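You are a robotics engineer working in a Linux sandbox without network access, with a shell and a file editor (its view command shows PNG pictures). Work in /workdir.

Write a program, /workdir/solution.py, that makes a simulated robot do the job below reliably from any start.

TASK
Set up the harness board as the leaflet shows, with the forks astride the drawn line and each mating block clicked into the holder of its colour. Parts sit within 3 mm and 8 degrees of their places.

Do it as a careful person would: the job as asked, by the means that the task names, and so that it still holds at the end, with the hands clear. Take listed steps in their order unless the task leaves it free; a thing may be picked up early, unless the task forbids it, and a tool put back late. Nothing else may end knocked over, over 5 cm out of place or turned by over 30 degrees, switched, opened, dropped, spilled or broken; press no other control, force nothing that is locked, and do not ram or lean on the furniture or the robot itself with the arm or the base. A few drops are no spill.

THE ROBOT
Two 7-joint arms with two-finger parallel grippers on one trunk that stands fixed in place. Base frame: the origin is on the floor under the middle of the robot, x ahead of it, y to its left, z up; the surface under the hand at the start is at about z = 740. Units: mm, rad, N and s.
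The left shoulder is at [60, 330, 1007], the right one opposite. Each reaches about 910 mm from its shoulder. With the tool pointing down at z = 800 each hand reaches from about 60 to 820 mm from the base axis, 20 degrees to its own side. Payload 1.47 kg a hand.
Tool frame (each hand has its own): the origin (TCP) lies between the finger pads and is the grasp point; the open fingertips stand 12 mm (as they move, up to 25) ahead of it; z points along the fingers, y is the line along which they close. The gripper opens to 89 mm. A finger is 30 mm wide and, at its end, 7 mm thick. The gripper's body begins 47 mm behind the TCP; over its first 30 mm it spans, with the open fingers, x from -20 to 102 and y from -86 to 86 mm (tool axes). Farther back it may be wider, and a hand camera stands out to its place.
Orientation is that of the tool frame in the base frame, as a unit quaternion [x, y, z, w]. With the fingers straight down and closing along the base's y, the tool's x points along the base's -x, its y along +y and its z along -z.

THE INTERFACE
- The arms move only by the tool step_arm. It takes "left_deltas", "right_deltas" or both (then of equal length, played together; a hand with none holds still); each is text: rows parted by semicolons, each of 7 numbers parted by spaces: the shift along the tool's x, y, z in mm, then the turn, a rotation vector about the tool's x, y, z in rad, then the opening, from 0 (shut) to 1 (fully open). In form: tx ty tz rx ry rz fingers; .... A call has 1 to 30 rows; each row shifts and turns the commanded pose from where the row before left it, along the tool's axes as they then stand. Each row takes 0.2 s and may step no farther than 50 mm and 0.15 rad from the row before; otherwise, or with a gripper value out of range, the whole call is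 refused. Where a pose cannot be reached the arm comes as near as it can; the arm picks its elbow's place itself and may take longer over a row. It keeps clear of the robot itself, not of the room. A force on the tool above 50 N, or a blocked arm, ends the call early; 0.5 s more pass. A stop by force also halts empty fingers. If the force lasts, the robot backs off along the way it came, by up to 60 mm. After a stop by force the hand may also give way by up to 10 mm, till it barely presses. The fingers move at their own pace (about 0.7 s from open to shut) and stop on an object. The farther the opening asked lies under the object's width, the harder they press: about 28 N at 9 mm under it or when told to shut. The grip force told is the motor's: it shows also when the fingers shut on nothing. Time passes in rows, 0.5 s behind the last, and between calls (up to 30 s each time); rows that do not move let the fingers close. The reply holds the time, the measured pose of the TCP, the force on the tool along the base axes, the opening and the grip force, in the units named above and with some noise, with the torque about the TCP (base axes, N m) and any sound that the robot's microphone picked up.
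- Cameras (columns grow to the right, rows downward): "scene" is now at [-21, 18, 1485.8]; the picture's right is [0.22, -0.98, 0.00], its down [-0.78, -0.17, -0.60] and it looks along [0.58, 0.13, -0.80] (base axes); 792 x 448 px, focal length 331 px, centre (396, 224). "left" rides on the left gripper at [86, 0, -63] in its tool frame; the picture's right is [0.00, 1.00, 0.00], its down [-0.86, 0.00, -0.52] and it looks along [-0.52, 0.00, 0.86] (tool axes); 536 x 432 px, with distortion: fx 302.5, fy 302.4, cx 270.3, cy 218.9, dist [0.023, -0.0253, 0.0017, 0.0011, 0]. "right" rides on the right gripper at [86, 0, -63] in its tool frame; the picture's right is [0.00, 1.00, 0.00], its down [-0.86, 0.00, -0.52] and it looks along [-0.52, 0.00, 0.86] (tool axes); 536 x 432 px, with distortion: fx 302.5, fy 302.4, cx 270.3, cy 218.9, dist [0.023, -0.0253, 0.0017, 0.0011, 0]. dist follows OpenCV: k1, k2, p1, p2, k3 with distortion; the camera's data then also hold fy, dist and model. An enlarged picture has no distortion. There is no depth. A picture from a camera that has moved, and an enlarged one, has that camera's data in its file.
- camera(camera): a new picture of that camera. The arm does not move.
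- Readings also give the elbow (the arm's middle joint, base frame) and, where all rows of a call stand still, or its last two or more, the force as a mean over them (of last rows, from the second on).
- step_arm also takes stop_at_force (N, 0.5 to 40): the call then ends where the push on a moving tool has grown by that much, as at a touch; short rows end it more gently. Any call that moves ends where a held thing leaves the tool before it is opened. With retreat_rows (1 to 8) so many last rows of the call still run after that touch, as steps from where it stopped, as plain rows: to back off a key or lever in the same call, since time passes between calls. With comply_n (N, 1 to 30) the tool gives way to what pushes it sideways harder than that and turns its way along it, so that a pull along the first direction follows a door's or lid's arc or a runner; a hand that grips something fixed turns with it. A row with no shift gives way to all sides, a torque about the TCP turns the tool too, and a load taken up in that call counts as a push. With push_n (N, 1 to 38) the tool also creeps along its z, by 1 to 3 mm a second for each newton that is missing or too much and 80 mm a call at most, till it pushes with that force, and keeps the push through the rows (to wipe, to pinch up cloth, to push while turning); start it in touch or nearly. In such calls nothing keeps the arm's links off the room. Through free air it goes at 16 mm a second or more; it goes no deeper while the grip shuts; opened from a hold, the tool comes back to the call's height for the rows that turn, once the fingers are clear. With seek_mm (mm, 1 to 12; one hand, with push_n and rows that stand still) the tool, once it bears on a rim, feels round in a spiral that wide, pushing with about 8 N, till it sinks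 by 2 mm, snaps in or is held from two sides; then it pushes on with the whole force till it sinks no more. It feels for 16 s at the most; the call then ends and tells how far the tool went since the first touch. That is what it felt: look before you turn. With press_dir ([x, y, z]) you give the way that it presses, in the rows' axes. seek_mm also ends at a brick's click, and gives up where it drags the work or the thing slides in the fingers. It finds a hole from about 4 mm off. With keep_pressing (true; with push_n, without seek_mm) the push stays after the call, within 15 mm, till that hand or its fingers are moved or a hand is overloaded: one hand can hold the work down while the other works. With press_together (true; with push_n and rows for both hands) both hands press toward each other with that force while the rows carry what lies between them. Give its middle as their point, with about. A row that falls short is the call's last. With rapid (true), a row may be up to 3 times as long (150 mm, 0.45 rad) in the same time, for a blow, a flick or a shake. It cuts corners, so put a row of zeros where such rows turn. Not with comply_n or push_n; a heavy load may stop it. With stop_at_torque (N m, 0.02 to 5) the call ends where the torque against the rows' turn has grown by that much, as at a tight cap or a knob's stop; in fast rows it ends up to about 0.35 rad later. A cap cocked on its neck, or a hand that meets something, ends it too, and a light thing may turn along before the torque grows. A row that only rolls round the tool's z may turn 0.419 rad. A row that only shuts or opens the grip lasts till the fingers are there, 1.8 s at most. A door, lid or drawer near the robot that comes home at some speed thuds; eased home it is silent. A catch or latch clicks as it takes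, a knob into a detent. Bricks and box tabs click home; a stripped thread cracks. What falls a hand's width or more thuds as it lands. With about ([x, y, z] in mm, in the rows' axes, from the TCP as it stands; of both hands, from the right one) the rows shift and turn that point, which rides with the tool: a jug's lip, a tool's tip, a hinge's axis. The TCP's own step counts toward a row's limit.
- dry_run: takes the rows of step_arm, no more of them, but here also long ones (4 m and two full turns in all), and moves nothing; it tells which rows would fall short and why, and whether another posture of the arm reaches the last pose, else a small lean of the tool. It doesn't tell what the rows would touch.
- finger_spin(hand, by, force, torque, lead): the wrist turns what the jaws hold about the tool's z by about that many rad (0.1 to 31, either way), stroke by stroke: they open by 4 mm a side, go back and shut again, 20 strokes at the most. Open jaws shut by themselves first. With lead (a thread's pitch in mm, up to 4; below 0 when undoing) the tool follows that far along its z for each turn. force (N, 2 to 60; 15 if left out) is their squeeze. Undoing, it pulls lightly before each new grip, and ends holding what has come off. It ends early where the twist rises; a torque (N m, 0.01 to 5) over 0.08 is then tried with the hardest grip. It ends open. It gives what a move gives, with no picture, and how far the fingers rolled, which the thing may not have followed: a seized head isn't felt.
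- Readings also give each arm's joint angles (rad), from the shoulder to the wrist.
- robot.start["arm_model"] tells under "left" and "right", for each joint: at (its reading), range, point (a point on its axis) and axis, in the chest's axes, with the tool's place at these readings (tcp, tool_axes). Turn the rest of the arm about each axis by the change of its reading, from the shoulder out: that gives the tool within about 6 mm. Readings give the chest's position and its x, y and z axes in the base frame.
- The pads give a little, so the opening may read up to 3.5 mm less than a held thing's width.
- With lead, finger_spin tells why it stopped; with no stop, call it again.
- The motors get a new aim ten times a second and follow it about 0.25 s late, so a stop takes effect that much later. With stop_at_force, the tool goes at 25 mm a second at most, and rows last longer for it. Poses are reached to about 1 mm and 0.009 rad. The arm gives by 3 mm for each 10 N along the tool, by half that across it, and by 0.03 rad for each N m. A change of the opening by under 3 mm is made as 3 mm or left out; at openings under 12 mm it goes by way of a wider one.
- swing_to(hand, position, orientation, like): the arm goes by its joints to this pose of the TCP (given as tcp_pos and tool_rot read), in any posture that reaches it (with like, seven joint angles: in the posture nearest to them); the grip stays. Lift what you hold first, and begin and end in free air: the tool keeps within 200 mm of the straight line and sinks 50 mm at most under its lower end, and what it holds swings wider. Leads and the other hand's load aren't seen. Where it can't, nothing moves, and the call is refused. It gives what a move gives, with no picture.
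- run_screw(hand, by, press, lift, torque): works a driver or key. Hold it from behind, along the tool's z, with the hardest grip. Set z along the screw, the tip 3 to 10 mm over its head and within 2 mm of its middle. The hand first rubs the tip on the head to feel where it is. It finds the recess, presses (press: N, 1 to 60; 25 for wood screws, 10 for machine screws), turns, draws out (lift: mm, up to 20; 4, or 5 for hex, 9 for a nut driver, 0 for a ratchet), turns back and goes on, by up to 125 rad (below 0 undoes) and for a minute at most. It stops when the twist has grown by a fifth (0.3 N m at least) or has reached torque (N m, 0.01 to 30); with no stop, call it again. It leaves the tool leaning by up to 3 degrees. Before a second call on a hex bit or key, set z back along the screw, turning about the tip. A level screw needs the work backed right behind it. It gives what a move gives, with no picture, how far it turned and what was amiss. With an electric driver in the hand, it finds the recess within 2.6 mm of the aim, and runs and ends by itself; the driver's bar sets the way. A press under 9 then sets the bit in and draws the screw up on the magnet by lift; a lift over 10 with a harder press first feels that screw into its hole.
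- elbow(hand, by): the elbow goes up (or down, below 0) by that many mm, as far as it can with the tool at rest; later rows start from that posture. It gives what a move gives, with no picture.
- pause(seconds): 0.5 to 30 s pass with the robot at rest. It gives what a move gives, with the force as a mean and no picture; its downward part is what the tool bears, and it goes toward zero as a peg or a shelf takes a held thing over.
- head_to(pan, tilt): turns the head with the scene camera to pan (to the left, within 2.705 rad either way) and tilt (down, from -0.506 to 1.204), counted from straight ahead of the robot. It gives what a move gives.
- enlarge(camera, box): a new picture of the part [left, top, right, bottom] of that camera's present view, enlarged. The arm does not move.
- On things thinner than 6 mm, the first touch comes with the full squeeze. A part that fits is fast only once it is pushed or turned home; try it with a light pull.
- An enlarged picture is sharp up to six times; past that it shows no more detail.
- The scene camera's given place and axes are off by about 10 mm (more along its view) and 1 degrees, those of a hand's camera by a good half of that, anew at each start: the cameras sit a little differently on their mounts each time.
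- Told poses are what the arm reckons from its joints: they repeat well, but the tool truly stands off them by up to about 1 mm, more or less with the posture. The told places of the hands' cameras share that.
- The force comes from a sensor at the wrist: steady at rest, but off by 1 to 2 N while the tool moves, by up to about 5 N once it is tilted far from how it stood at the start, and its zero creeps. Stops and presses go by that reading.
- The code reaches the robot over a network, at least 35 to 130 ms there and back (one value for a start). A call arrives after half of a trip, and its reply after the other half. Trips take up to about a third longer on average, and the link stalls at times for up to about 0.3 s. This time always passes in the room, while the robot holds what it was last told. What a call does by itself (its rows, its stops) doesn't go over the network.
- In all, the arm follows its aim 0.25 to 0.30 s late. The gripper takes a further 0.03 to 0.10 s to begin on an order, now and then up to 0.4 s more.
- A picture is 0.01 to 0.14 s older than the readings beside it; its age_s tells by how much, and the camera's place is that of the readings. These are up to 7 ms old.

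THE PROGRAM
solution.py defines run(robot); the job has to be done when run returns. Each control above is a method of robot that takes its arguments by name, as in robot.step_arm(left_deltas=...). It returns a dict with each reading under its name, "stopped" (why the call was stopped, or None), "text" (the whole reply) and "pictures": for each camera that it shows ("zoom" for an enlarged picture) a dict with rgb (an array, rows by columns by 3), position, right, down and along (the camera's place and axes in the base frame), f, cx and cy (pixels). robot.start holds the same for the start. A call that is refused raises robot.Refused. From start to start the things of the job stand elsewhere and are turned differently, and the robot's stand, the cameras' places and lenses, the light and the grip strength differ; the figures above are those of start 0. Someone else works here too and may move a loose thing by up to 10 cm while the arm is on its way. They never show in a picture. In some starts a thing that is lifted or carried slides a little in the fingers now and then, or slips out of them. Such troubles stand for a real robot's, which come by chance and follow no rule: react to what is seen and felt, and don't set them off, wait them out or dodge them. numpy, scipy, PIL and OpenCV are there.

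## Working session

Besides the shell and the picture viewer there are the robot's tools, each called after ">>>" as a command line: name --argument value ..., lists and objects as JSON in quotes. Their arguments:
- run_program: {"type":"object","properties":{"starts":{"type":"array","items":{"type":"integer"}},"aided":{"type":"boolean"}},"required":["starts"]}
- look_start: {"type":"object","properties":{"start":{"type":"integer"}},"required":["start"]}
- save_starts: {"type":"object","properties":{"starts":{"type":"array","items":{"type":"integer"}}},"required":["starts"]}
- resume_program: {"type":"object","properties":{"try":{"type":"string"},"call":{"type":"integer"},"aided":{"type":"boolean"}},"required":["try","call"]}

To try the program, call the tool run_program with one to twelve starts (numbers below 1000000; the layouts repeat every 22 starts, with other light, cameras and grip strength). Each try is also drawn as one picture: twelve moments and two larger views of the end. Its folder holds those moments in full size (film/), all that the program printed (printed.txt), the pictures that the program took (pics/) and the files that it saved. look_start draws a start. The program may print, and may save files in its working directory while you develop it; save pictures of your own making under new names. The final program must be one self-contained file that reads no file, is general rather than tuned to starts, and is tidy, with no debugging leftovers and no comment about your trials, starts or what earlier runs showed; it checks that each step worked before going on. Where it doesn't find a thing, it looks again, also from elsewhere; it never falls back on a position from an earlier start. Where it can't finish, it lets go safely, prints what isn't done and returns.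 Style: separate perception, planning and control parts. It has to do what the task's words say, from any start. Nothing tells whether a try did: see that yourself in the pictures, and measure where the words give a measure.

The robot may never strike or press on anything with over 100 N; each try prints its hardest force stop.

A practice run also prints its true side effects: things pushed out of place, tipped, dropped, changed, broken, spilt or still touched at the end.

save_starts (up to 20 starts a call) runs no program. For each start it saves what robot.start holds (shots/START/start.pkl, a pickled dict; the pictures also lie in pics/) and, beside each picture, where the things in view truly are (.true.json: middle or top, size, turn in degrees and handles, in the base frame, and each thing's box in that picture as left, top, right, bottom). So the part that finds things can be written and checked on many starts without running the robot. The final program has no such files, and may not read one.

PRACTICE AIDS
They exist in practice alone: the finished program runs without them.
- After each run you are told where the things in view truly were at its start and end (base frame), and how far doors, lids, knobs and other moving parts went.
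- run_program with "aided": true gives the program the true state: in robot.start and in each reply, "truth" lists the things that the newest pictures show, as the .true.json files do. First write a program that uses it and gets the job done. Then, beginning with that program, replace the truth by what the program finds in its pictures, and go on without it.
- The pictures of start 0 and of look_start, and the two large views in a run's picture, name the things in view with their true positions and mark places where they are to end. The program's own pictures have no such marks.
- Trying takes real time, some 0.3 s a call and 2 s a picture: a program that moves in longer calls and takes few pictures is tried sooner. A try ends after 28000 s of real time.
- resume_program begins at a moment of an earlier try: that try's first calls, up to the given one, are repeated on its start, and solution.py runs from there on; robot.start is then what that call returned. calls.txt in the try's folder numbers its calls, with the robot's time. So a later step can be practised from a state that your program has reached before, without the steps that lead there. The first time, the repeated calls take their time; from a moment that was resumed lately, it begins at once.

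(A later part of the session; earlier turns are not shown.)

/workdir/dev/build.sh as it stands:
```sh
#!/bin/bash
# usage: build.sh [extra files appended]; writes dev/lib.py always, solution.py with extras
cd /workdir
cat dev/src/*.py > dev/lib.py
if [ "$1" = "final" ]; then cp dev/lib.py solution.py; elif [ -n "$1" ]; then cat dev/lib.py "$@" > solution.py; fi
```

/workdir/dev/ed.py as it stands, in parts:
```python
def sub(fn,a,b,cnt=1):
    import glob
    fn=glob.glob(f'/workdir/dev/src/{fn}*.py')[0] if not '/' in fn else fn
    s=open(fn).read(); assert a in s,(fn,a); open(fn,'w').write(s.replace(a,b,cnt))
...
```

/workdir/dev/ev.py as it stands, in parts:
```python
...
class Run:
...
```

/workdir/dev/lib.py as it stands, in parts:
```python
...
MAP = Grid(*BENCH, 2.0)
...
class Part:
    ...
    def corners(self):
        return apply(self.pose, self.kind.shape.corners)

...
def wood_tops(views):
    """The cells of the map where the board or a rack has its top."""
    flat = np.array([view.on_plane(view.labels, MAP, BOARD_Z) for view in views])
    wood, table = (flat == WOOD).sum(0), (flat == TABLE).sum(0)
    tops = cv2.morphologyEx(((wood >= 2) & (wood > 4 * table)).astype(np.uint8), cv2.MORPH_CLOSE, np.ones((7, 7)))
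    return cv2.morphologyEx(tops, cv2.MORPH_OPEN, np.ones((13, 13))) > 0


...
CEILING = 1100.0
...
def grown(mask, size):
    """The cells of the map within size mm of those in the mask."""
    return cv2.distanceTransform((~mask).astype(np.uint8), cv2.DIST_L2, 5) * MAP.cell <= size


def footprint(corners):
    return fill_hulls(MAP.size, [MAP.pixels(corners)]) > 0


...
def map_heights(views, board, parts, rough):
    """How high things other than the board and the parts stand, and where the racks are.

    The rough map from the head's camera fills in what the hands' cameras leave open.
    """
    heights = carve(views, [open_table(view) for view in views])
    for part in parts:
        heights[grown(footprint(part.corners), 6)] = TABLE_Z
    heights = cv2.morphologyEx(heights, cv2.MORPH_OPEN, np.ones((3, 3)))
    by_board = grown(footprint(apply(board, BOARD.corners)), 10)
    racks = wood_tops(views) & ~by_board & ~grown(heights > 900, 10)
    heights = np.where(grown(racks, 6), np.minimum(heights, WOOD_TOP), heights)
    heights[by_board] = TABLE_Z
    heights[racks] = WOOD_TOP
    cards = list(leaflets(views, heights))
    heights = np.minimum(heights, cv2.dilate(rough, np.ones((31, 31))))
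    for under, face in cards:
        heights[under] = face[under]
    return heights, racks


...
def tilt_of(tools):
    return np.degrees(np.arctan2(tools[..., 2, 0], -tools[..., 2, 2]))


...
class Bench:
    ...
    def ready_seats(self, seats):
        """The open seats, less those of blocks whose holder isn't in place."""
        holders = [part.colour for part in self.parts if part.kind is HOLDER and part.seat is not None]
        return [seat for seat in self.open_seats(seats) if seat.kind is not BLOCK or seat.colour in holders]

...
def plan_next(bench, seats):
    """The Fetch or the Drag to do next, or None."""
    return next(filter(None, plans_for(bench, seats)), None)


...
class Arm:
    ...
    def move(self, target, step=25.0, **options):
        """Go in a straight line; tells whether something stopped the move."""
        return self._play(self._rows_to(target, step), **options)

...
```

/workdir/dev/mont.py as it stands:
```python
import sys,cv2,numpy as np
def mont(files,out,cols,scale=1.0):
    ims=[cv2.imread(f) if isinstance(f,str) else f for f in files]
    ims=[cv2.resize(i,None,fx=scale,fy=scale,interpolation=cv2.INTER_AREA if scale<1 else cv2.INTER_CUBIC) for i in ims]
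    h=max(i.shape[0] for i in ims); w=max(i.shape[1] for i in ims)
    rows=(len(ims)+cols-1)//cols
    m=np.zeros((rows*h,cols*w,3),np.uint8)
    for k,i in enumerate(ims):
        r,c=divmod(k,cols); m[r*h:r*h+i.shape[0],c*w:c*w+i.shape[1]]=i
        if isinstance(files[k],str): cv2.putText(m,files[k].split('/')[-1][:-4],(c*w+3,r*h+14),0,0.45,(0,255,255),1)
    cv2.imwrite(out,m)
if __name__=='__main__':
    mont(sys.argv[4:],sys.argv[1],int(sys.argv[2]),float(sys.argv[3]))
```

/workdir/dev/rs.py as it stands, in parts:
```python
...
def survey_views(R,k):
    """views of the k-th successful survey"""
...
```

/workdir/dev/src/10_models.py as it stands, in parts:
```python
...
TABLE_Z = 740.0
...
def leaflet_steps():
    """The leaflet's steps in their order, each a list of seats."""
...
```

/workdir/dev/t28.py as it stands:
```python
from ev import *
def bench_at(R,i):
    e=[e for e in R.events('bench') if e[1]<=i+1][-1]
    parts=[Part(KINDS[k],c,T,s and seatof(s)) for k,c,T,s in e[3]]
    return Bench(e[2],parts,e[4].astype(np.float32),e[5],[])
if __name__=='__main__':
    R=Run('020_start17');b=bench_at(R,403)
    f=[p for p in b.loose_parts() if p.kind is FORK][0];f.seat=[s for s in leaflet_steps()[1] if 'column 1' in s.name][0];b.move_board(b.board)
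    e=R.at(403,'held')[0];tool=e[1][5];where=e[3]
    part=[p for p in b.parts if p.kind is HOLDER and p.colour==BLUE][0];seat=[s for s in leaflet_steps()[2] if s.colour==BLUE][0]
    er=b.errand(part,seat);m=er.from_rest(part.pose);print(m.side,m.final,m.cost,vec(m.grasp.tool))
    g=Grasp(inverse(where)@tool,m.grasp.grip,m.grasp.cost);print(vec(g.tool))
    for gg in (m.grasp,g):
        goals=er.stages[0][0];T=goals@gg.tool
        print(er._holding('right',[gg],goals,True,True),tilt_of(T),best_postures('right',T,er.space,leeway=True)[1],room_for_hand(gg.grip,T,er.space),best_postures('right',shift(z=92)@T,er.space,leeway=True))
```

```bash
cd /workdir/dev && cat src/22_board.py src/24_parts.py
```

```text
# ======================================================================
# Perception: the board, and the cameras' calibration on it
# ======================================================================

BENCH = ((150, -760), (1060, 760))
MAP = Grid(*BENCH, 2.0)


def board_template(yaw, cell):
    """The board from above: wood against table around it, and the stripe."""
    grid = Grid((-200, -200), (200, 200), cell)
    x, y = BOARD_HALF

    def area(half_x, span_y):
        corners = apply(turn('z', yaw), box(half_x, span_y, 0))
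        return fill_hulls(grid.size, [grid.pixels(corners)]).astype(np.float32)

    stripe = area(x, (-y, STRIPE_WIDTH - y))
    return 2 * area(x, y) - area(x + 14, y + 14), 10 * stripe


def match_board(view, near=None):
    """Rough pose of the board from its outline and stripe, and how well it matches (up to 1)."""
    cell = 3.0
    if near is None:
        grid, yaws = Grid(*BENCH, cell), np.arange(0, 360, 3)
    else:
        grid = Grid(near[:2, 3] - 275, near[:2, 3] + 275, cell)
        yaws = np.degrees(np.arctan2(near[1, 0], near[0, 0])) + np.arange(-5, 6)
    labels = view.on_plane(view.labels, grid, BOARD_Z)
    wood = np.isin(labels, (WOOD, RED, GREEN, BLUE, YELLOW, DARK)).astype(np.float32) - (labels == TABLE)
    red = cv2.dilate((labels == RED).astype(np.float32), np.ones((3, 3)))
    best = (-np.inf, None)
    for yaw in yaws:
        body, stripe = board_template(yaw, cell)
        score = (cv2.matchTemplate(wood, body, cv2.TM_CCORR) + cv2.matchTemplate(red, stripe, cv2.TM_CCORR))
        row, column = np.unravel_index(score.argmax(), score.shape)
        share = score.max() / (np.abs(body).sum() + stripe.sum())
        if share > best[0]:
            best = (share, shift(*(grid.place(row, column) + 200), BOARD_Z) @ turn('z', yaw))
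    return best[1], best[0]


def sight_rims(view, near, reach):
    """The rims of the board's holes in a view and the board's pose that they give, or None."""
    doubt = (10, 10, 12, 2, 2, 3)
    fit = fit_shape(BOARD, WOOD, [view], near, doubt, reach=reach, noise=0.3)
    fit = fit_shape(BOARD, WOOD, [view], fit.pose, doubt, reach=2, noise=0.3)
    if fit.support < 0.45 or fit.seen < 200:
        return None
    return fit.edges[0].near(fit.pose, 0.8), fit.pose


def level(board):
    return shift(*board[:2, 3], BOARD_Z) @ turn('z', np.degrees(np.arctan2(board[1, 0], board[0, 0])))


def calibrate(rims, board, cameras):
    """Find the board's pose, and these cameras' mounting errors, that explain the rims seen."""
    doubt = np.r_[30, 30, 0.3, 0.1, 0.1, 5, (7, 7, 10, 0.7, 0.7, 0.7) * len(cameras)]

    def residuals(values):
        for camera, error in zip(cameras, values[6:].reshape(-1, 6)):
            camera.correction = twist(error)
        where = board @ twist(values[:6])
        return np.concatenate([edges.misses(where) / 4 for edges in rims] + [values / doubt])

    values = least_squares(residuals, np.zeros(len(doubt)), x_scale=doubt).x
    residuals(values)
    return level(board @ twist(values[:6]))


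def consensus(rims, board, cameras):
    """Calibrate on the views that agree with each other; None if too few of them do."""
    rims = list(rims)
    while len(rims) >= 2 and all(sum(each.view.camera is camera for each in rims) >= 2 for camera in cameras):
        agreed = calibrate(rims, board, cameras)
        misses = [np.abs(each.misses(agreed)).mean() for each in rims]
        if max(misses) < 2:
            return agreed
        del rims[np.argmax(misses)]
    return None


def locate_board(views, near, cameras=()):
    """The board's pose, or None if the views don't agree on it. The cameras named are calibrated on it."""
    for camera in cameras:
        camera.correction = np.eye(4)
    matches = [(view, *match_board(view, near)) for view in views]
    sightings = [(share, *sighting) for view, rough, share in matches
                 if share > 0.45 and (sighting := sight_rims(view, rough, 9))]
    scatter = 55 if cameras else 22
    groups = [[other for other in sightings if apart(other[2], where)[0] < scatter] for _, _, where in sightings]
    group = max(groups, key=lambda group: sum(share ** 3 for share, _, _ in group), default=None)
    board = group and consensus([rims for _, rims, _ in group], level(group[0][2]), cameras)
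    if board is None:
        return None
    sightings = filter(None, (sight_rims(view, board, 7) for view in views))
    board = consensus([rims for rims, where in sightings if apart(where, board)[0] < 12], board, cameras)
    for view in views:
        view.mark_fingers()
    return board


# ======================================================================
# Perception: the parts
# ======================================================================

@dataclass(eq=False)
class Part:
    kind: Kind
    colour: int
    pose: np.ndarray
    seat: Seat = None   # where it is home, once it is

    @property
    def middle(self):
        return apply(self.pose, self.kind.shape.middle[None])[0]

    @property
    def corners(self):
        return apply(self.pose, self.kind.shape.corners)

    def hides(self, eye, points):
        """Whether the part stands between an eye and one of the points."""
        local = apply(inverse(self.pose), np.vstack([eye, points]))
        return bool((np.abs(self.kind.shape.first_hit(local[0], local[1:]) - 0.5) < 0.5).any())

    def holds(self, points, margin):
        """Which of the points lie in the box around the part."""
        local, corners = apply(inverse(self.pose), points), self.kind.shape.corners
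        return ((local > corners.min(0) - margin) & (local < corners.max(0) + margin)).all(1)


def table_top(views):
    """The cells of the map that lie on the table."""
    green = np.any([view.on_plane(view.labels, MAP, TABLE_Z) == TABLE for view in views], axis=0)
    _, regions, stats, _ = cv2.connectedComponentsWithStats(cv2.erode(green.astype(np.uint8), np.ones((15, 15))))
    wide = (regions > 0) & (stats[:, cv2.CC_STAT_AREA] > 1000)[regions]
    outline = fill_hulls(MAP.size, [np.argwhere(wide)[:, ::-1]] if wide.any() else [])
    return cv2.dilate(outline, np.ones((11, 11))) > 0


def colour_clouds(views, colours):
    """For each colour, the points over the table that nearly all views show in it."""
    clouds, on_table = {colour: [] for colour in colours}, table_top(views)
    for z in np.arange(TABLE_Z + 4, BOARD_Z + 62, 6):
        flat = np.array([view.on_plane(view.labels, MAP, z) for view in views])
        against = ((flat == TABLE) | (flat == WOOD) | (flat == PALE)).sum(0, dtype=np.uint8)
        for colour in colours:
            hits = (flat == colour).sum(0, dtype=np.uint8)
            places = MAP.place(*np.nonzero((hits >= 2) & (hits > 2 * against) & on_table))
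            clouds[colour].append(np.c_[places, np.full(len(places), z)])
    return {colour: np.vstack(cloud) for colour, cloud in clouds.items()}


def lumps(cloud, limit):
    """The middles of the densest lumps in a cloud of points."""
    for _ in range(limit):
        counts = np.zeros(MAP.size, np.float32)
        np.add.at(counts, MAP.index(cloud), 1)
        density = cv2.GaussianBlur(counts, (0, 0), 3)
        peak = np.unravel_index(density.argmax(), MAP.size)
        if density[peak] < 0.25:
            return
        regions = cv2.connectedComponents((density > 0.25 * density[peak]).astype(np.uint8))[1]
        distance = np.linalg.norm(cloud[:, :2] - MAP.place(*peak), axis=1)
        lump = (regions[MAP.index(cloud)] == regions[peak]) & (distance < 36)
        yield cloud[lump].mean(0)
        cloud = cloud[~lump & (distance > 16)]


def clearest_views(views, spot, count=6):
    """The nearest views that have a spot in sight."""
    around = spot + box(12, 12, 12)
    showing = [view for view in views if np.isin(view.labels_at(view.project(around)[0]), (UNSEEN, HAND)).sum() < 3]
    return sorted(showing, key=lambda view: np.linalg.norm(view.eye - spot) / view.f)[:count]


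def slide_silhouettes(shape, colour, views, poses, spot, cell=1.5, reach=10):
    """Slide each pose, by up to reach cells, to where its silhouettes cover most of the colour.

    Returns the poses and their gains: the mean area of the colour less that of the background.
    """
    half = 37
    window = Grid(spot[:2] - half * cell, spot[:2] + (half + 0.5) * cell, cell)
    margin = Grid(window.origin - reach * cell, spot[:2] + (half + reach + 0.5) * cell, cell)
    pieces = [apply(poses, piece) for piece in shape.pieces]
    spectrum = 0
    for view in views:
        eye = view.eye
        shadows = [window.pixels(eye + (p - eye) * (spot[2] - eye[2]) / (p[..., 2:] - eye[2])) for p in pieces]
        masks = np.array([fill_hulls(window.size, each) for each in zip(*shadows)], np.float32)
        seen = view.on_plane(view.evidence(colour), margin, spot[2]) * unit(eye - spot)[2]
        spectrum = spectrum + fft.rfft2(seen) * fft.rfft2(masks, margin.size).conj()
    gains = fft.irfft2(spectrum, margin.size)[:, :2 * reach + 1, :2 * reach + 1].reshape(len(poses), -1)
    slid = poses.copy()
    slid[:, :2, 3] += (np.c_[np.divmod(gains.argmax(1), 2 * reach + 1)] - reach) * cell
    return slid, gains.max(1) * cell ** 2 / len(views)


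def resting_poses(kind, spot, by_wood):
    """The ways a part can rest with its middle near a spot: on the table, or also on or against wood."""
    ways = [(rest, TABLE_Z) for rest in kind.rests]
    if by_wood:
        ways += [(rest, BOARD_Z) for rest in kind.rests] + [(UPRIGHT, BOARD_Z - kind.depth)]
        ways += [(turn('x', tilt), TABLE_Z) for tilt in (30, 65, 115)]
    poses = []
    for rest, floor in ways:
        turns = 360 if abs(rest[2, 2]) < 0.99 else 1 if kind.round else 180
        poses += [resting(kind, rest, yaw, *spot[:2], floor) for yaw in range(0, turns, 15)]
    poses = np.array(poses)
    above = spot[2] - apply(poses, kind.shape.middle[None])[:, 0, 2]
    return poses[(above > -16) & (above < 28)]


def cover(part, view):
    """Evidence for a part inside its silhouette and around it, and the area of a pixel in mm."""
    scale = view.f / np.linalg.norm(view.eye - part.middle)
    pixels = [view.project(piece, part.pose)[0] for piece in part.kind.shape.pieces]
    limits = view.labels.shape[::-1]
    left, top = np.clip(np.vstack(pixels).min(0) - 7 * scale, 0, limits).astype(int)
    right, bottom = np.clip(np.vstack(pixels).max(0) + 7 * scale, 0, limits).astype(int)
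    weights = view.evidence(part.colour, np.s_[top:bottom, left:right])
    if not weights.size:
        return np.zeros(0), np.zeros(0), 0.0
    inside = fill_hulls(weights.shape, [piece - (left, top) for piece in pixels])
    distance = cv2.distanceTransform(1 - inside, cv2.DIST_L2, 3) / scale
    core = cv2.erode(inside, np.ones((3, 3))) > 0
    return weights[core], weights[(distance > 2) & (distance < 6)], scale ** -2


def likeness(part, views):
    """How well a part's silhouettes match its colour, up to 1: filled with it, not ringed by it."""
    inside, around, areas = zip(*(cover(part, view) for view in views))
    filled = np.dot(areas, [w.sum() for w in inside])
    whole = np.dot(areas, [0.4 * len(w) + 0.6 * np.abs(w).sum() for w in inside])
    spilled = np.dot(areas, [(w == 1).sum() for w in around])
    return filled / max(whole, 1e-6) - 1.5 * spilled / max(np.dot(areas, [len(w) for w in around]), 1e-6)


def detail(part, views):
    """The share of a part's edges, inner ones included, that the views bear out."""
    return fit_shape(part.kind.shape, None, views, part.pose, (0.4,) * 6, reach=1, noise=0.4).support


def distinct(poses, gains, count):
    """The best few poses that aren't just neighbours of each other."""
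    chosen = []
    for index in np.argsort(-gains):
        if len(chosen) == count or gains[index] < 0.85 * gains.max():
            break
        if all(poses[index][:3, 2] @ other[:3, 2] < 0.85 or abs(poses[index][2, 3] - other[2, 3]) > 4
               for other in chosen):
            chosen.append(poses[index])
    return chosen


def identify(kind, colour, views, spot, by_wood):
    """The likeliest part of a kind at a spot and its score, up to 1; or None."""
    poses = resting_poses(kind, spot, by_wood)
    if not len(poses):
        return None
    poses, gains = slide_silhouettes(kind.shape, colour, views, poses, spot)
    starts = distinct(poses, gains, 3) if gains.max() > 60 else []
    if all(likeness(Part(kind, colour, start), views) < 0.3 for start in starts):
        return None
    doubts = [(4, 4, 0.1, 0.1, 0.1, 10)] + [(4, 4, 5, 10, 10, 10)] * by_wood
    scored = []
    for start in starts:
        for freedom, doubt in enumerate(doubts):
            fit = fit_shape(kind.shape, colour, views, start, doubt, reach=4, noise=0.4)
            part, start = Part(kind, colour, fit.pose), fit.pose
            scored.append(((likeness(part, views) + fit.support + detail(part, views)) / 3 - 0.03 * freedom, part))
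    score, part = max(scored, key=lambda entry: entry[0])
    return (score, part) if score > (0.61 if colour == DARK else 0.5) else None


def wood_tops(views):
    """The cells of the map where the board or a rack has its top."""
    flat = np.array([view.on_plane(view.labels, MAP, BOARD_Z) for view in views])
    wood, table = (flat == WOOD).sum(0), (flat == TABLE).sum(0)
    tops = cv2.morphologyEx(((wood >= 2) & (wood > 4 * table)).astype(np.uint8), cv2.MORPH_CLOSE, np.ones((7, 7)))
    return cv2.morphologyEx(tops, cv2.MORPH_OPEN, np.ones((13, 13))) > 0


def find_parts(views, board, wanted, known=()):
    """Find the wanted parts, a list of (kind, colour), besides those that are known."""
    by_wood = cv2.dilate(wood_tops(views).astype(np.uint8), np.ones((25, 25))) > 0
    candidates = []
    for colour, cloud in colour_clouds(views, {colour for _, colour in wanted}).items():
        keep = (np.abs(apply(inverse(board), cloud)[:, :2]) > np.add(BOARD_HALF, 3)).any(1)
        keep |= cloud[:, 2] > BOARD_Z + 3
        for part in known:
            keep &= ~part.holds(cloud, 5)
        for spot in lumps(cloud[keep], 40):
            clearest = clearest_views(views, spot)
            candidates += [identify(kind, colour, clearest, spot, bool(by_wood[MAP.index(spot)]))
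                           for kind in KINDS if (kind, colour) in wanted and len(clearest) >= 2]
    parts, left = [], list(wanted)
    candidates = list(filter(None, candidates))
    for score, part in sorted(candidates, key=lambda entry: -entry[0]):
        twin = any(other.colour == part.colour and other.holds(part.middle[None], 2)[0] for other in [*parts, *known])
        if not twin and (part.kind, part.colour) in left:
            left.remove((part.kind, part.colour))
            parts.append(part)
    return parts
```

```bash
cd /workdir/dev && cat src/28_closeup.py src/00_head.py src/15_kin.py
```

```text
# ======================================================================
# Perception: close looks before a part is taken or put in
# ======================================================================

PEG = Shape([peg()], spacing=0.4)


def is_gone(part, view):
    """Whether a view shows the bare ground where a part should be."""
    if np.linalg.norm(view.eye - part.middle) > 420 or not view.contains(view.project(part.corners)[0]).all():
        return False
    inside = view.silhouette(part.kind.shape.pieces, part.pose)
    ground = np.isin(view.labels[inside], (TABLE,) if part.seat is None else (TABLE, WOOD))
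    return (ground & (view.evidence(part.colour, inside) < -0.5)).mean() > 0.7


def wood_is_gone(view, board, racks):
    """Whether a view shows the table where the board or a rack should be."""
    tops = ~grown(~(racks | footprint(apply(board, BOARD.corners))), 8)
    places = MAP.place(*np.nonzero(tops))
    pixels, depth = view.project(np.c_[places, np.full(len(places), WOOD_TOP)])
    return ((view.labels_at(pixels) == TABLE) & (depth > 40) & (depth < 350)).sum() * MAP.cell ** 2 > 700


def hidden_by(parts, view):
    """The pixels in which these parts stand."""
    hidden = np.zeros(view.labels.shape, bool)
    for part in parts:
        if view.project(part.corners)[1].min() > 20:
            hidden |= view.silhouette(part.kind.shape.pieces, part.pose, 1.5)
    return hidden


def in_front_of(part, parts, view):
    """The pixels in which other parts stand nearer to the camera than this one."""
    distance = np.linalg.norm(part.middle - view.eye)
    return hidden_by([other for other in parts if np.linalg.norm(other.middle - view.eye) < distance], view)


def with_peg_seen(post, view):
    """A round post's pose, spun about its axis as the square peg under it shows."""
    blind = view.silhouette(post.kind.shape.pieces[1:], post.pose, 0.3)
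    fits = [fit_shape(PEG, post.colour, [view], post.pose @ turn('z', spin), (0.3, 0.3, 0.5, 0.1, 0.1, 15),
                      post.pose, reach=1.2, noise=0.1, blind=blind) for spin in range(0, 90, 15)]
    best = inverse(post.pose) @ max(fits, key=lambda fit: fit.closeness(0.2)).pose
    return post.pose @ turn('z', (np.degrees(np.arctan2(best[1, 0], best[0, 0])) + 45) % 90 - 45)


def edge_strengths(view, scale, blind):
    """For each of eight directions, how clearly each pixel lies on an edge across it: from -0.3 to 0.7."""
    slopes = [cv2.Sobel(view.image, cv2.CV_32F, *order, ksize=3) / 4 for order in ((1, 0), (0, 1))]
    brightness = np.linalg.norm(view.image, axis=2) + 25
    size = 2 * int(0.3 * scale) + 1
    hidden = (view.labels == HAND) | (blind is not None and blind)
    strengths = []
    for angle in np.arange(8) * np.pi / 8:
        across, lengthwise = (np.linalg.norm(float(np.cos(a)) * slopes[0] + float(np.sin(a)) * slopes[1], axis=2)
                              for a in (angle, angle + np.pi / 2))
        strength = np.clip(((across - lengthwise) / brightness - 0.03) / 0.12, 0, 1)
        strength = cv2.blur(cv2.dilate(strength, np.ones((size, size))), (size, size)) - 0.3
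        strengths.append(np.where(hidden, 0, strength))
    return np.array(strengths)


def search(shape, view, starts, shifts, blind):
    """For each start and each shift of it, the length of edge that a view bears out."""
    strengths = edge_strengths(view, view.f / np.linalg.norm(view.eye - starts[0][:3, 3]), blind)
    into_view = inverse(view.pose)
    scores = []
    for start in starts:
        index, _, normals, _, _ = visible_edges(shape, view, start)
        directions = np.rint(np.arctan2(normals[:, 1], normals[:, 0]) / (np.pi / 8)).astype(int) % 8
        local = apply(into_view @ start, shape.points[index]) + (shifts @ into_view[:3, :3].T)[:, None]
        pixels = local[..., :2] / local[..., 2:] * view.f + view.matrix[:2, 2]
        column, row = np.moveaxis(np.clip(np.rint(pixels), 0, np.array(view.labels.shape[::-1]) - 1).astype(int), -1, 0)
        scores.append(strengths[directions, row, column] @ shape.lengths[index])
    return np.array(scores)


def sight(part, view, frame, turns, shifts, doubt, blind=None):
    """A part's pose in a close view, or None if it isn't there.

    It is sought at all pairs of the turns and shifts given in a frame, and then fitted.
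    """
    shape = part.kind.shape
    starts = np.array([frame @ twist((0, 0, 0, *angles)) @ inverse(frame) @ part.pose for angles in turns])
    moves = shifts @ frame[:3, :3].T
    scores = search(shape, view, starts, moves, blind)
    unlikely = 0.012 * (np.linalg.norm(shifts, axis=1) + np.minimum(np.linalg.norm(turns, axis=1), 20)[:, None] / 2)
    scores = scores / max(scores.max(), 1) - unlikely
    fits = []
    for index in np.argsort(-scores.max(1))[:4]:
        best = scores[index].argmax()
        fit = fit_shape(shape, None, [view], shift(*moves[best]) @ starts[index], doubt, frame, 1.2, blind=blind)
        fits.append((fit.closeness(0.3) - unlikely[index, best], fit))
    fit = max(fits, key=lambda entry: entry[0])[1]
    sight.fit = fit
    return fit.pose if fit.support > part.kind.support and fit.seen > 60 else None


def lattice(*ranges):
    """All triples from three ranges, each given as (greatest, step) or as a list of values."""
    return np.array(list(product(*(np.arange(-r[0], r[0] + 0.01, r[1]) if isinstance(r, tuple) else r for r in ranges))))


def sight_resting(part, parts, view):
    """The pose of a part that rests near where it is thought to be, or None."""
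    lying = abs(part.pose[2, 2]) < 0.5
    yaws = [0] if part.kind.round and not lying else np.add.outer([0, 90, 180, -90][:1 + 3 * lying], np.arange(-12, 13, 3))
    return sight(part, view, shift(*part.middle), lattice([0], [0], np.ravel(yaws)), lattice((6, 0.75), (6, 0.75), [0]),
                 (2, 2, 0.8, 1, 1, 3), in_front_of(part, parts, view))


def sight_held(part, grip, view):
    """The pose of a part in the fingers, where it may have slid or swung; or None."""
    pads = view.tool @ shift(z=fingertip(view.width) - 12)
    if part.kind.round:
        pads[:3, 3] = (part.pose @ grip.frame)[:3, 3]
    rolls = (12, 3) if part.kind.round else [0]
    where = sight(part, view, pads, lattice(rolls, (21, 1.5), [0]), lattice((7, 0.7), (0.7, 0.7), (9, 1)),
                  (1.5, 0.7, 1.5, 3 if part.kind.round else 0.7, 2, 0.7))
    if where is None:
        return None
    if grip.edge_on and apart(where, part.pose)[1] < 5:
        return pose(part.pose[:3, :3], where[:3, 3])
    return with_peg_seen(replace(part, pose=where), view) if part.kind.round else where


def as_far_as(known, seen, eye):
    """A pose seen from an eye, moved along the line of sight to the distance of a known one."""
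    line = unit(seen[:3, 3] - eye)
    return shift(*line * (line @ (known - seen)[:3, 3])) @ seen


def as_felt(seen, eye, lower):
    """A pose seen from an eye, moved along the line of sight because its tip was felt to be lower."""
    line = unit(seen[:3, 3] - eye)
    return shift(*line * lower * -line[2] / (line[2] ** 2 + 0.12)) @ seen


def is_home(part, parts, view):
    """Whether a part stands where it is thought to be, with its pegs in the board."""
    pieces = part.kind.shape.pieces
    sunk = view.silhouette(pieces, part.pose, 4) & ~view.silhouette(
        [piece for piece in pieces if piece[:, 2].max() > part.kind.depth + 1], part.pose, 1.5)
    where = sight(part, view, shift(*part.middle), lattice([0], [0], [0]), lattice((3, 0.75), (3, 0.75), [0]),
                  (1.5, 1.5, 1.5, 3, 3, 3), sunk | in_front_of(part, parts, view))
    return (where is not None and np.linalg.norm(replace(part, pose=where).middle - part.middle) < 3.5
            and where[2, 2] > np.cos(np.radians(8)))


def sight_seat(seat, board, view, parts):
    """The pose of a seat, from the holes around it or from its holder; or None."""
    where = board @ seat.pose
    mouth = where @ shift(z=seat.kind.depth)
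    if seat.kind is BLOCK:
        shape, colour, start = HOLDER.shape, seat.colour, mouth @ shift(z=-30)
        parts = [part for part in parts if part.kind is not HOLDER]
    else:
        shape, colour, start = BOARD, WOOD, board
    fit = fit_shape(shape, colour, [view], start, (3, 3, 2, 0.3, 0.3, 1.5), mouth, 4.0,
                    blind=hidden_by(parts, view))
    return fit.pose @ inverse(start) @ where if fit.support > 0.4 and fit.seen > 30 else None
"""Set up the harness board: four posts, five forks, three holders, three mating blocks.

The file has these parts: geometry, models (parts, board, robot), perception,
planning, control and the job itself. Lengths are in mm and poses are 4x4
matrices; angles are in degrees, joint angles in radians.
"""
from collections import Counter
from dataclasses import dataclass, field, replace
from functools import cached_property, lru_cache
from itertools import combinations_with_replacement, product

import cv2
import numpy as np
from scipy import fft
from scipy.optimize import least_squares
from scipy.spatial import ConvexHull
from scipy.spatial.transform import Rotation


# ======================================================================
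# Geometry
# ======================================================================

def pose(rotation, position=(0, 0, 0)):
    matrix = np.eye(4)
    matrix[:3, :3] = rotation
    matrix[:3, 3] = position
    return matrix


def shift(x=0.0, y=0.0, z=0.0):
    return pose(np.eye(3), (x, y, z))


def turn(axis, degrees):
    return pose(Rotation.from_euler(axis, degrees, degrees=True).as_matrix())


def twist(vector):
    """Pose from a shift and a rotation vector in degrees."""
    return pose(Rotation.from_rotvec(vector[3:], degrees=True).as_matrix(), vector[:3])


def inverse(matrix):
    return np.linalg.inv(matrix)


def apply(matrix, points):
    """Points (n, 3) moved by a pose, or by each of an array of poses."""
    return points @ np.swapaxes(matrix[..., :3, :3], -1, -2) + matrix[..., None, :3, 3]


def apart(a, b):
    """Distance and angle between two poses."""
    cosine = (np.trace(a[:3, :3].T @ b[:3, :3]) - 1) / 2
    return np.linalg.norm(a[:3, 3] - b[:3, 3]), np.degrees(np.arccos(np.clip(cosine, -1, 1)))


def unit(vectors):
    return vectors / (np.linalg.norm(vectors, axis=-1, keepdims=True) + 1e-12)


def box(x, y, z):
    """Corners of a box; a single number stands for a range about zero."""
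    ranges = [r if isinstance(r, tuple) else (-r, r) for r in (x, y, z)]
    return np.array(list(product(*ranges)), float)


def bevelled(corners, size):
    """Corners of a box with all its edges cut back."""
    inward = np.sign(corners.mean(0) - corners) * size
    return np.vstack([corners + inward * (1 - axis) for axis in np.eye(3)])


def loft(*levels):
    """Corners of a convex solid from (half x, half y, z) rectangles."""
    return np.vstack([box(x, y, (z, z))[::2] for x, y, z in levels])


def lathe(*levels):
    """Corners of a convex round solid from (radius, z) circles."""
    angles = np.radians(np.arange(0, 360, 15))
    return np.vstack([np.c_[r * np.cos(angles), r * np.sin(angles), np.full(len(angles), z)]
                      for r, z in levels])


def along(start, end, spacing):
    """Evenly spread points on a segment, its ends left out."""
    count = max(1, int(round(np.linalg.norm(end - start) / spacing)))
    return start + (np.arange(count)[:, None] + 0.5) / count * (end - start)


class Shape:
    """A union of convex pieces, with sample points on the edges that a camera can see.

    Openings are dark rectangles (x, y, z, half x, half y) in faces that look up.
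    """

    def __init__(self, pieces, openings=(), spacing=1.5):
        self.pieces = pieces
        self.corners = np.vstack(pieces)
        self.middle = (self.corners.min(0) + self.corners.max(0)) / 2
        self.radius = np.linalg.norm(self.corners - self.middle, axis=1).max()
        hulls = [ConvexHull(piece) for piece in pieces]
        self.heart = max(hulls, key=lambda hull: hull.volume).points.mean(0)
        planes = [np.unique(hull.equations.round(5), axis=0) for hull in hulls]
        self.planes = np.array([np.resize(p, (max(map(len, planes)), 4)) for p in planes])
        edges = [edge for hull in hulls for edge in self._hull_edges(hull)]
        edges += [edge for opening in openings for edge in self._rim_edges(*opening)]
        samples = [along(edge[0], edge[1], spacing) for edge in edges]
        owner = np.repeat(np.arange(len(edges)), [len(s) for s in samples])
        start, end, self.face_a, self.face_b, self.outward, self.rim = (
            np.array(column)[owner] for column in zip(*edges))
        self.points = np.vstack(samples)
        self.tangents = unit(end - start)
        self.lengths = np.linalg.norm(end - start, axis=1) / np.bincount(owner)[owner]
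        self.sharp = (self.face_a * self.face_b).sum(1) < np.cos(np.radians(50))

    @staticmethod
    def _hull_edges(hull):
        for face, neighbours in enumerate(hull.neighbors):
            for corner, other in enumerate(neighbours):
                a, b = hull.equations[[face, other], :3]
                if other > face and a @ b < 0.9999:
                    start, end = hull.points[np.delete(hull.simplices[face], corner)]
                    yield start, end, a, b, unit(a + b), False

    @staticmethod
    def _rim_edges(x, y, z, half_x, half_y):
        up = np.array([0.0, 0.0, 1.0])
        for outward in np.array([[1.0, 0, 0], [-1, 0, 0], [0, 1, 0], [0, -1, 0]]):
            centre = (x, y, z) + outward * (half_x, half_y, 0)
            half = np.cross(up, outward) * (half_x - 0.8, half_y - 0.8, 0)
            yield centre - half, centre + half, up, up, outward, True

    def first_hit(self, eye, targets):
        """Where the rays from eye meet the shape (1 is at the target, inf is a miss)."""
        height = self.planes[..., :3] @ eye + self.planes[..., 3]
        slope = np.einsum('pkc,nc->npk', self.planes[..., :3], targets - eye, optimize=True)
        slope[np.abs(slope) < 1e-9] = 1e-9
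        crossing = -height / slope
        enter = np.where(slope < 0, crossing, -np.inf).max(2)
        leave = np.where(slope > 0, crossing, np.inf).min(2)
        return np.where(enter < leave, enter, np.inf).min(1)


SHOULDER = {side: np.array([60.0, 330.0 * SIGN[side], 1007.0]) for side in SIDES}
OFF_TRUNK = (152, 152, 152, 160, 185, 215)  # least distances from the robot's axis, from the elbow to the wrist
MIRROR = {'left': np.array([-1, 1, -1, 1, -1, 1, -1]), 'right': np.ones(7)}
JOINT_LOW = np.array([-3.054, -2.024, -3.054, -0.052, -3.054, -1.658, -3.054])
JOINT_HIGH = np.array([3.054, 2.059, 3.054, 3.159, 3.054, 3.106, 3.054])
UPPER_ARM = np.array([52.5, 0, 293.0])
FOREARM = np.array([-77.5, 0, 342.5])
WRIST_TO_TOOL = np.array([-76.0, 0, 246.8])


def forward(side, joints):
    """Tool poses, elbows and wrists for an array of joint angles."""
    q = np.atleast_2d(joints) * MIRROR[side]
    upper = Rotation.from_euler('ZYZ', q[:, :3])
    fore = upper * Rotation.from_euler('Y', q[:, 3:4])
    hand = fore * Rotation.from_euler('ZY', q[:, 4:6])
    elbow = SHOULDER[side] + upper.apply(UPPER_ARM)
    wrist = elbow + fore.apply(FOREARM)
    tools = np.tile(np.eye(4), (len(q), 1, 1))
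    tools[:, :3, :3] = (hand * Rotation.from_euler('Z', q[:, 6:] + np.pi)).as_matrix()
    tools[:, :3, 3] = wrist + hand.apply(WRIST_TO_TOOL)
    return tools, elbow, wrist


def solve_arm(side, tools, spins):
    """Joint angles (tools, postures, 7) for given angles of the last joint; NaN where none.

    Also returns the cosine of the elbow's swivel away from straight up.
    """
    def dot(a, b):
        return np.einsum('...c,...c->...', a, b)

    x, y, z, position = (tools[:, None, :3, column] for column in range(4))
    spins = np.tile(spins, 2)
    branch = np.repeat([1.0, -1.0], len(spins) // 2)
    cos, sin = np.cos(spins)[:, None], np.sin(spins)[:, None]
    hand_x, hand_y = sin * y - cos * x, -sin * x - cos * y
    wrist = position - SHOULDER[side] - WRIST_TO_TOOL[0] * hand_x - WRIST_TO_TOOL[2] * z
    upper, fore = np.linalg.norm(UPPER_ARM), np.linalg.norm(FOREARM)
    straight = np.arctan2(*UPPER_ARM[::2]) - np.arctan2(*FOREARM[::2])
    with np.errstate(invalid='ignore', divide='ignore'):
        q4 = straight + np.arccos((dot(wrist, wrist) - upper ** 2 - fore ** 2) / (2 * upper * fore))
        lead = np.arctan2(UPPER_ARM[0] + FOREARM[0] * np.cos(q4) + FOREARM[2] * np.sin(q4),
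                          UPPER_ARM[2] - FOREARM[0] * np.sin(q4) + FOREARM[2] * np.cos(q4))
        line = unit(wrist)
        share = dot(line, hand_y)
        across = unit(hand_y - share[..., None] * line)
        k = -share / np.tan(q4 - lead) / np.sqrt(1 - share ** 2)
        down = k[..., None] * across + (branch * np.sqrt(1 - k ** 2))[..., None] * np.cross(line, across)
    hinge = np.cross(line, down)
    upper_x = np.cos(lead)[..., None] * down + np.sin(lead)[..., None] * line
    upper_z = np.cos(lead)[..., None] * line - np.sin(lead)[..., None] * down
    fore_x = np.cos(q4)[..., None] * upper_x - np.sin(q4)[..., None] * upper_z
    fore_z = np.sin(q4)[..., None] * upper_x + np.cos(q4)[..., None] * upper_z
    flip = np.sign(-upper_x[..., 2])
    joints = np.stack([
        np.arctan2(flip * upper_z[..., 1], flip * upper_z[..., 0]),
        flip * np.arccos(np.clip(upper_z[..., 2], -1, 1)),
        np.arctan2(flip * hinge[..., 2], -flip * upper_x[..., 2]),
        q4,
        np.arctan2(-dot(fore_x, hand_y), dot(hinge, hand_y)),
        np.arctan2(-dot(fore_z, hand_x), dot(fore_z, z)),
        np.broadcast_to(spins, q4.shape)], -1)
    return joints * MIRROR[side], -down[..., 2] / np.sqrt(1 - line[..., 2] ** 2)
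```

```bash
cd /workdir/dev && export OMP_NUM_THREADS=1 OPENBLAS_NUM_THREADS=1 && cat rs.py; cat ed.py; cat dbg.py | head -40
```

```text
from ev import *
import lib
def survey_views(R,k):
    """views of the k-th successful survey"""
    e=R.events('bench')[k];end=e[1];i=end-1
    while R.L[i][0]!='head_to': i-=1
    cams={}
    for s in SIDES:
        r=R.L[0][2];c=Camera(s);p=dict(r['pictures'][s]);p['rgb']=cv2.imdecode(np.frombuffer(p['rgb'],np.uint8),1)
        View(c,p,pose(Rotation.from_quat(r[f'{s}_tool_rot']).as_matrix(),r[f'{s}_tcp_pos']),88.7);c.correction=e[6][s];cams[s]=c
    V=[]
    for j in range(i,end):
        if R.L[j][0]=='camera' and R.L[j][1]['camera']!='scene':
            s=R.L[j][1]['camera'];r=R.readings(j)
            V.append(View(cams[s],R.pic(j),pose(Rotation.from_quat(r[f'{s}_tool_rot']).as_matrix(),r[f'{s}_tcp_pos']),r[f'{s}_width']))
    return e,V
def true_parts(R,end):
    out={}
    for j in range(end-1,-1,-1):
        if R.L[j][0]=='head_to' : break
        for t in R.L[j][2].get('truth',[]) if isinstance(R.L[j][2],dict) else []:
            nm=t['name']
            if 'board' in nm or 'rack' in nm: continue
            kind=POST if 'post' in nm else FORK if 'fork' in nm else HOLDER if 'holder' in nm else BLOCK if 'block' in nm else None
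            if kind is None: continue
            col=YELLOW if kind is POST else DARK if kind is FORK else COLOURS[nm.split()[0]]
            if not any(k[0] is kind and k[1]==col and np.linalg.norm(np.array(k[2])-t['centre'])<8 for k in out): out[kind,col,tuple(t['centre'])]=(t['yaw'],t['tilt'])
    return out
def explain(kind,colour,views,spot,by_wood=True):
    views=clearest_views(views,spot)
    poses=resting_poses(kind,spot,by_wood);poses,gains=slide_silhouettes(kind.shape,colour,views,poses,spot)
    for start in distinct(poses,gains,3):
        g=gains[np.abs(poses-start).sum((1,2)).argmin()]
        for doubt in [(4,4,.1,.1,.1,10)]+[(4,4,5,10,10,10)]*by_wood:
            fit=fit_shape(kind.shape,colour,views,start,doubt,reach=4,noise=0.4);p=Part(kind,colour,fit.pose);start=fit.pose
            f2=fit_shape(kind.shape,None,views,start,(.3,.3,.3,.5,.5,.5),reach=1,noise=0.4)
            print('gain %.0f'%g,p.middle,p.pose[:3,2],'like %.2f sup %.2f all-edge %.2f'%(likeness(p,views),fit.support,f2.support))
if __name__=='__main__':
    R=Run(sys.argv[1]);k=int(sys.argv[2]);e,V=survey_views(R,k)
    if len(sys.argv)>3:
        kind=[k for k in KINDS if k.name==sys.argv[3]][0];col={**COLOURS,'dark':DARK,'yellow':YELLOW}[sys.argv[4]];at=np.array([float(x) for x in sys.argv[5].split(',')])
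        cloud=colour_clouds(V,{col})[col];spot=min(lumps(cloud,40),key=lambda s:np.linalg.norm(s[:2]-at));print(spot)
        explain(kind,col,V,spot)
    else:
        T=true_parts(R,e[1]);P=[Part(KINDS[k],c,W,s) for k,c,W,s in e[3]]
        for (kind,col,c),(yaw,tilt) in T.items():
            m=min([p for p in P if p.kind is kind and p.colour==col],key=lambda p:np.linalg.norm(p.middle-c),default=None)
            d=99 if m is None else np.linalg.norm(m.middle-c);t=None if m is None else np.degrees(np.arccos(np.clip(m.pose[2,2],-1,1)))
            if d>3.5 or abs(t-tilt)>12: print(kind.name,col,c,yaw,tilt,'<-',m and m.middle,t)
def sub(fn,a,b,cnt=1):
    import glob
    fn=glob.glob(f'/workdir/dev/src/{fn}*.py')[0] if not '/' in fn else fn
    s=open(fn).read(); assert a in s,(fn,a); open(fn,'w').write(s.replace(a,b,cnt))
def between(fn,a,b,new):
    import glob
    fn=glob.glob(f'/workdir/dev/src/{fn}*.py')[0] if not '/' in fn else fn
    s=open(fn).read(); i=s.index(a); j=len(s) if b is None else s.index(b,i); open(fn,'w').write(s[:i]+new+s[j:])
import sys,pickle,json,time,glob
sys.path.insert(0,'/workdir/dev')
from lib import *
from mont import mont
np.set_printoptions(precision=2,suppress=True,linewidth=170)
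PAL=np.array([[0,0,0],[128,0,128],[60,110,70],[60,120,190],[0,0,255],[0,255,0],[255,60,0],[0,255,255],[60,60,60],[230,230,230],[255,255,0]],np.uint8)
def bgr(v,gam=0.8): return (255*(np.clip(v.image[...,::-1],0,255)/255.)**gam).astype('uint8').copy()
def lab(v): return PAL[v.labels]
def draw(v,shape,T,fit=None,im=None,col=(255,255,255),k=1):
    if im is None: im=cv2.resize(bgr(v),None,fx=k,fy=k,interpolation=cv2.INTER_CUBIC)
    eye=apply(inverse(T),v.eye[None])[0];s=eye-shape.points
    fa,fb=(shape.face_a*s).sum(1)>0,(shape.face_b*s).sum(1)>0
    c=(fa!=fb)|(fa&fb&(shape.sharp|shape.rim));P=shape.points[c]
    px,d=v.project(P,T);ok=(shape.first_hit(eye,P+0.2*shape.outward[c])>1-1/d)|shape.rim[c]
    for u in px[ok]:
        u=np.rint((u+.5)*k-.5).astype(int)
        if 0<=u[0]<im.shape[1] and 0<=u[1]<im.shape[0]: cv2.circle(im,tuple(int(a) for a in u),1,col,-1)
    if fit is not None:
        for e in fit.edges:
            if e.view is v:
                px,_=v.project(e.points,T);m=e.misses(T)*e.scale
                for u,n,mm,o in zip(px,e.normals,m,e.outline):
                    w=np.rint((u+n*mm+.5)*k-.5).astype(int);cv2.circle(im,tuple(int(a) for a in w),1,(255,0,255) if o else (255,200,0),-1)
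    return im
def vec(T): return np.r_[T[:3,3],Rotation.from_matrix(T[:3,:3]).as_rotvec(degrees=True)]
def yaw_of(T): return np.degrees(np.arctan2(T[1,0],T[0,0]))
def load_rec(d):
    L=pickle.load(open(d+'/rec.pkl','rb'))
    for n,kw,r in L:
        if isinstance(r,dict) and r.get('pictures'):
            for p in r['pictures'].values(): p['rgb']=cv2.imdecode(np.frombuffer(p['rgb'],np.uint8),1)
    return L
```

```bash
cd /workdir/dev && export OMP_NUM_THREADS=1 OPENBLAS_NUM_THREADS=1 && python - <<'E'
from ed import *
sub('26',"""    racks = wood_tops(views) & ~by_board & ~grown(heights > 900, 10)
""","""    racks = wood_tops(views) & ~by_board & ~grown(heights > 900, 10)
    for part in parts:
        racks[footprint(part.corners)] &= part.corners[:, 2].min() > TABLE_Z + 3
    racks = cv2.morphologyEx(racks.astype(np.uint8), cv2.MORPH_OPEN, np.ones((5, 5))) > 0
""")
E
./build.sh && cat > t41.py <<'E'
from rs import *
from t28 import bench_at
R=Run(sys.argv[1])
for k in map(int,sys.argv[2:]):
    e,V=survey_views(R,k);b=bench_at(R,e[1]);old=b.racks.copy()
    b.heights,b.racks=map_heights(V,b.board,b.parts,np.full(MAP.size,CEILING,np.float32))
    print(k,'racks',old.sum(),b.racks.sum())
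    seats=[s for st in leaflet_steps() for s in b.ready_seats(st)];seats=[s for s in seats if s.kind is seats[0].kind]
    r=plan_next(b,seats)
    print(r if r is None else (r.side,r.way,r.cost,tilt_of(r.tool)) if isinstance(r,Drag) else (r.part.kind.name,r.move.cost))
E
python t41.py 029_start75 0 1 2 3
```

```text
0 racks 12306 12091
('right', array([16.6 , 19.68,  0.  ]), np.float64(19.920206712048046), np.float64(-36.00000000000001))
1 racks 11613 11469
('left', array([ 6.43, 82.75,  0.  ]), np.float64(10.050277584874614), np.float64(19.999999999999993))
2 racks 11830 11673
('left', array([ 7.46, 82.66,  0.  ]), np.float64(8.818943671605807), np.float64(19.999999999999993))
3 racks 10676 10651
('left', array([7.41, 8.03, 0.  ]), np.float64(5.665695441271879), np.float64(-7.016709298534876e-15))
```

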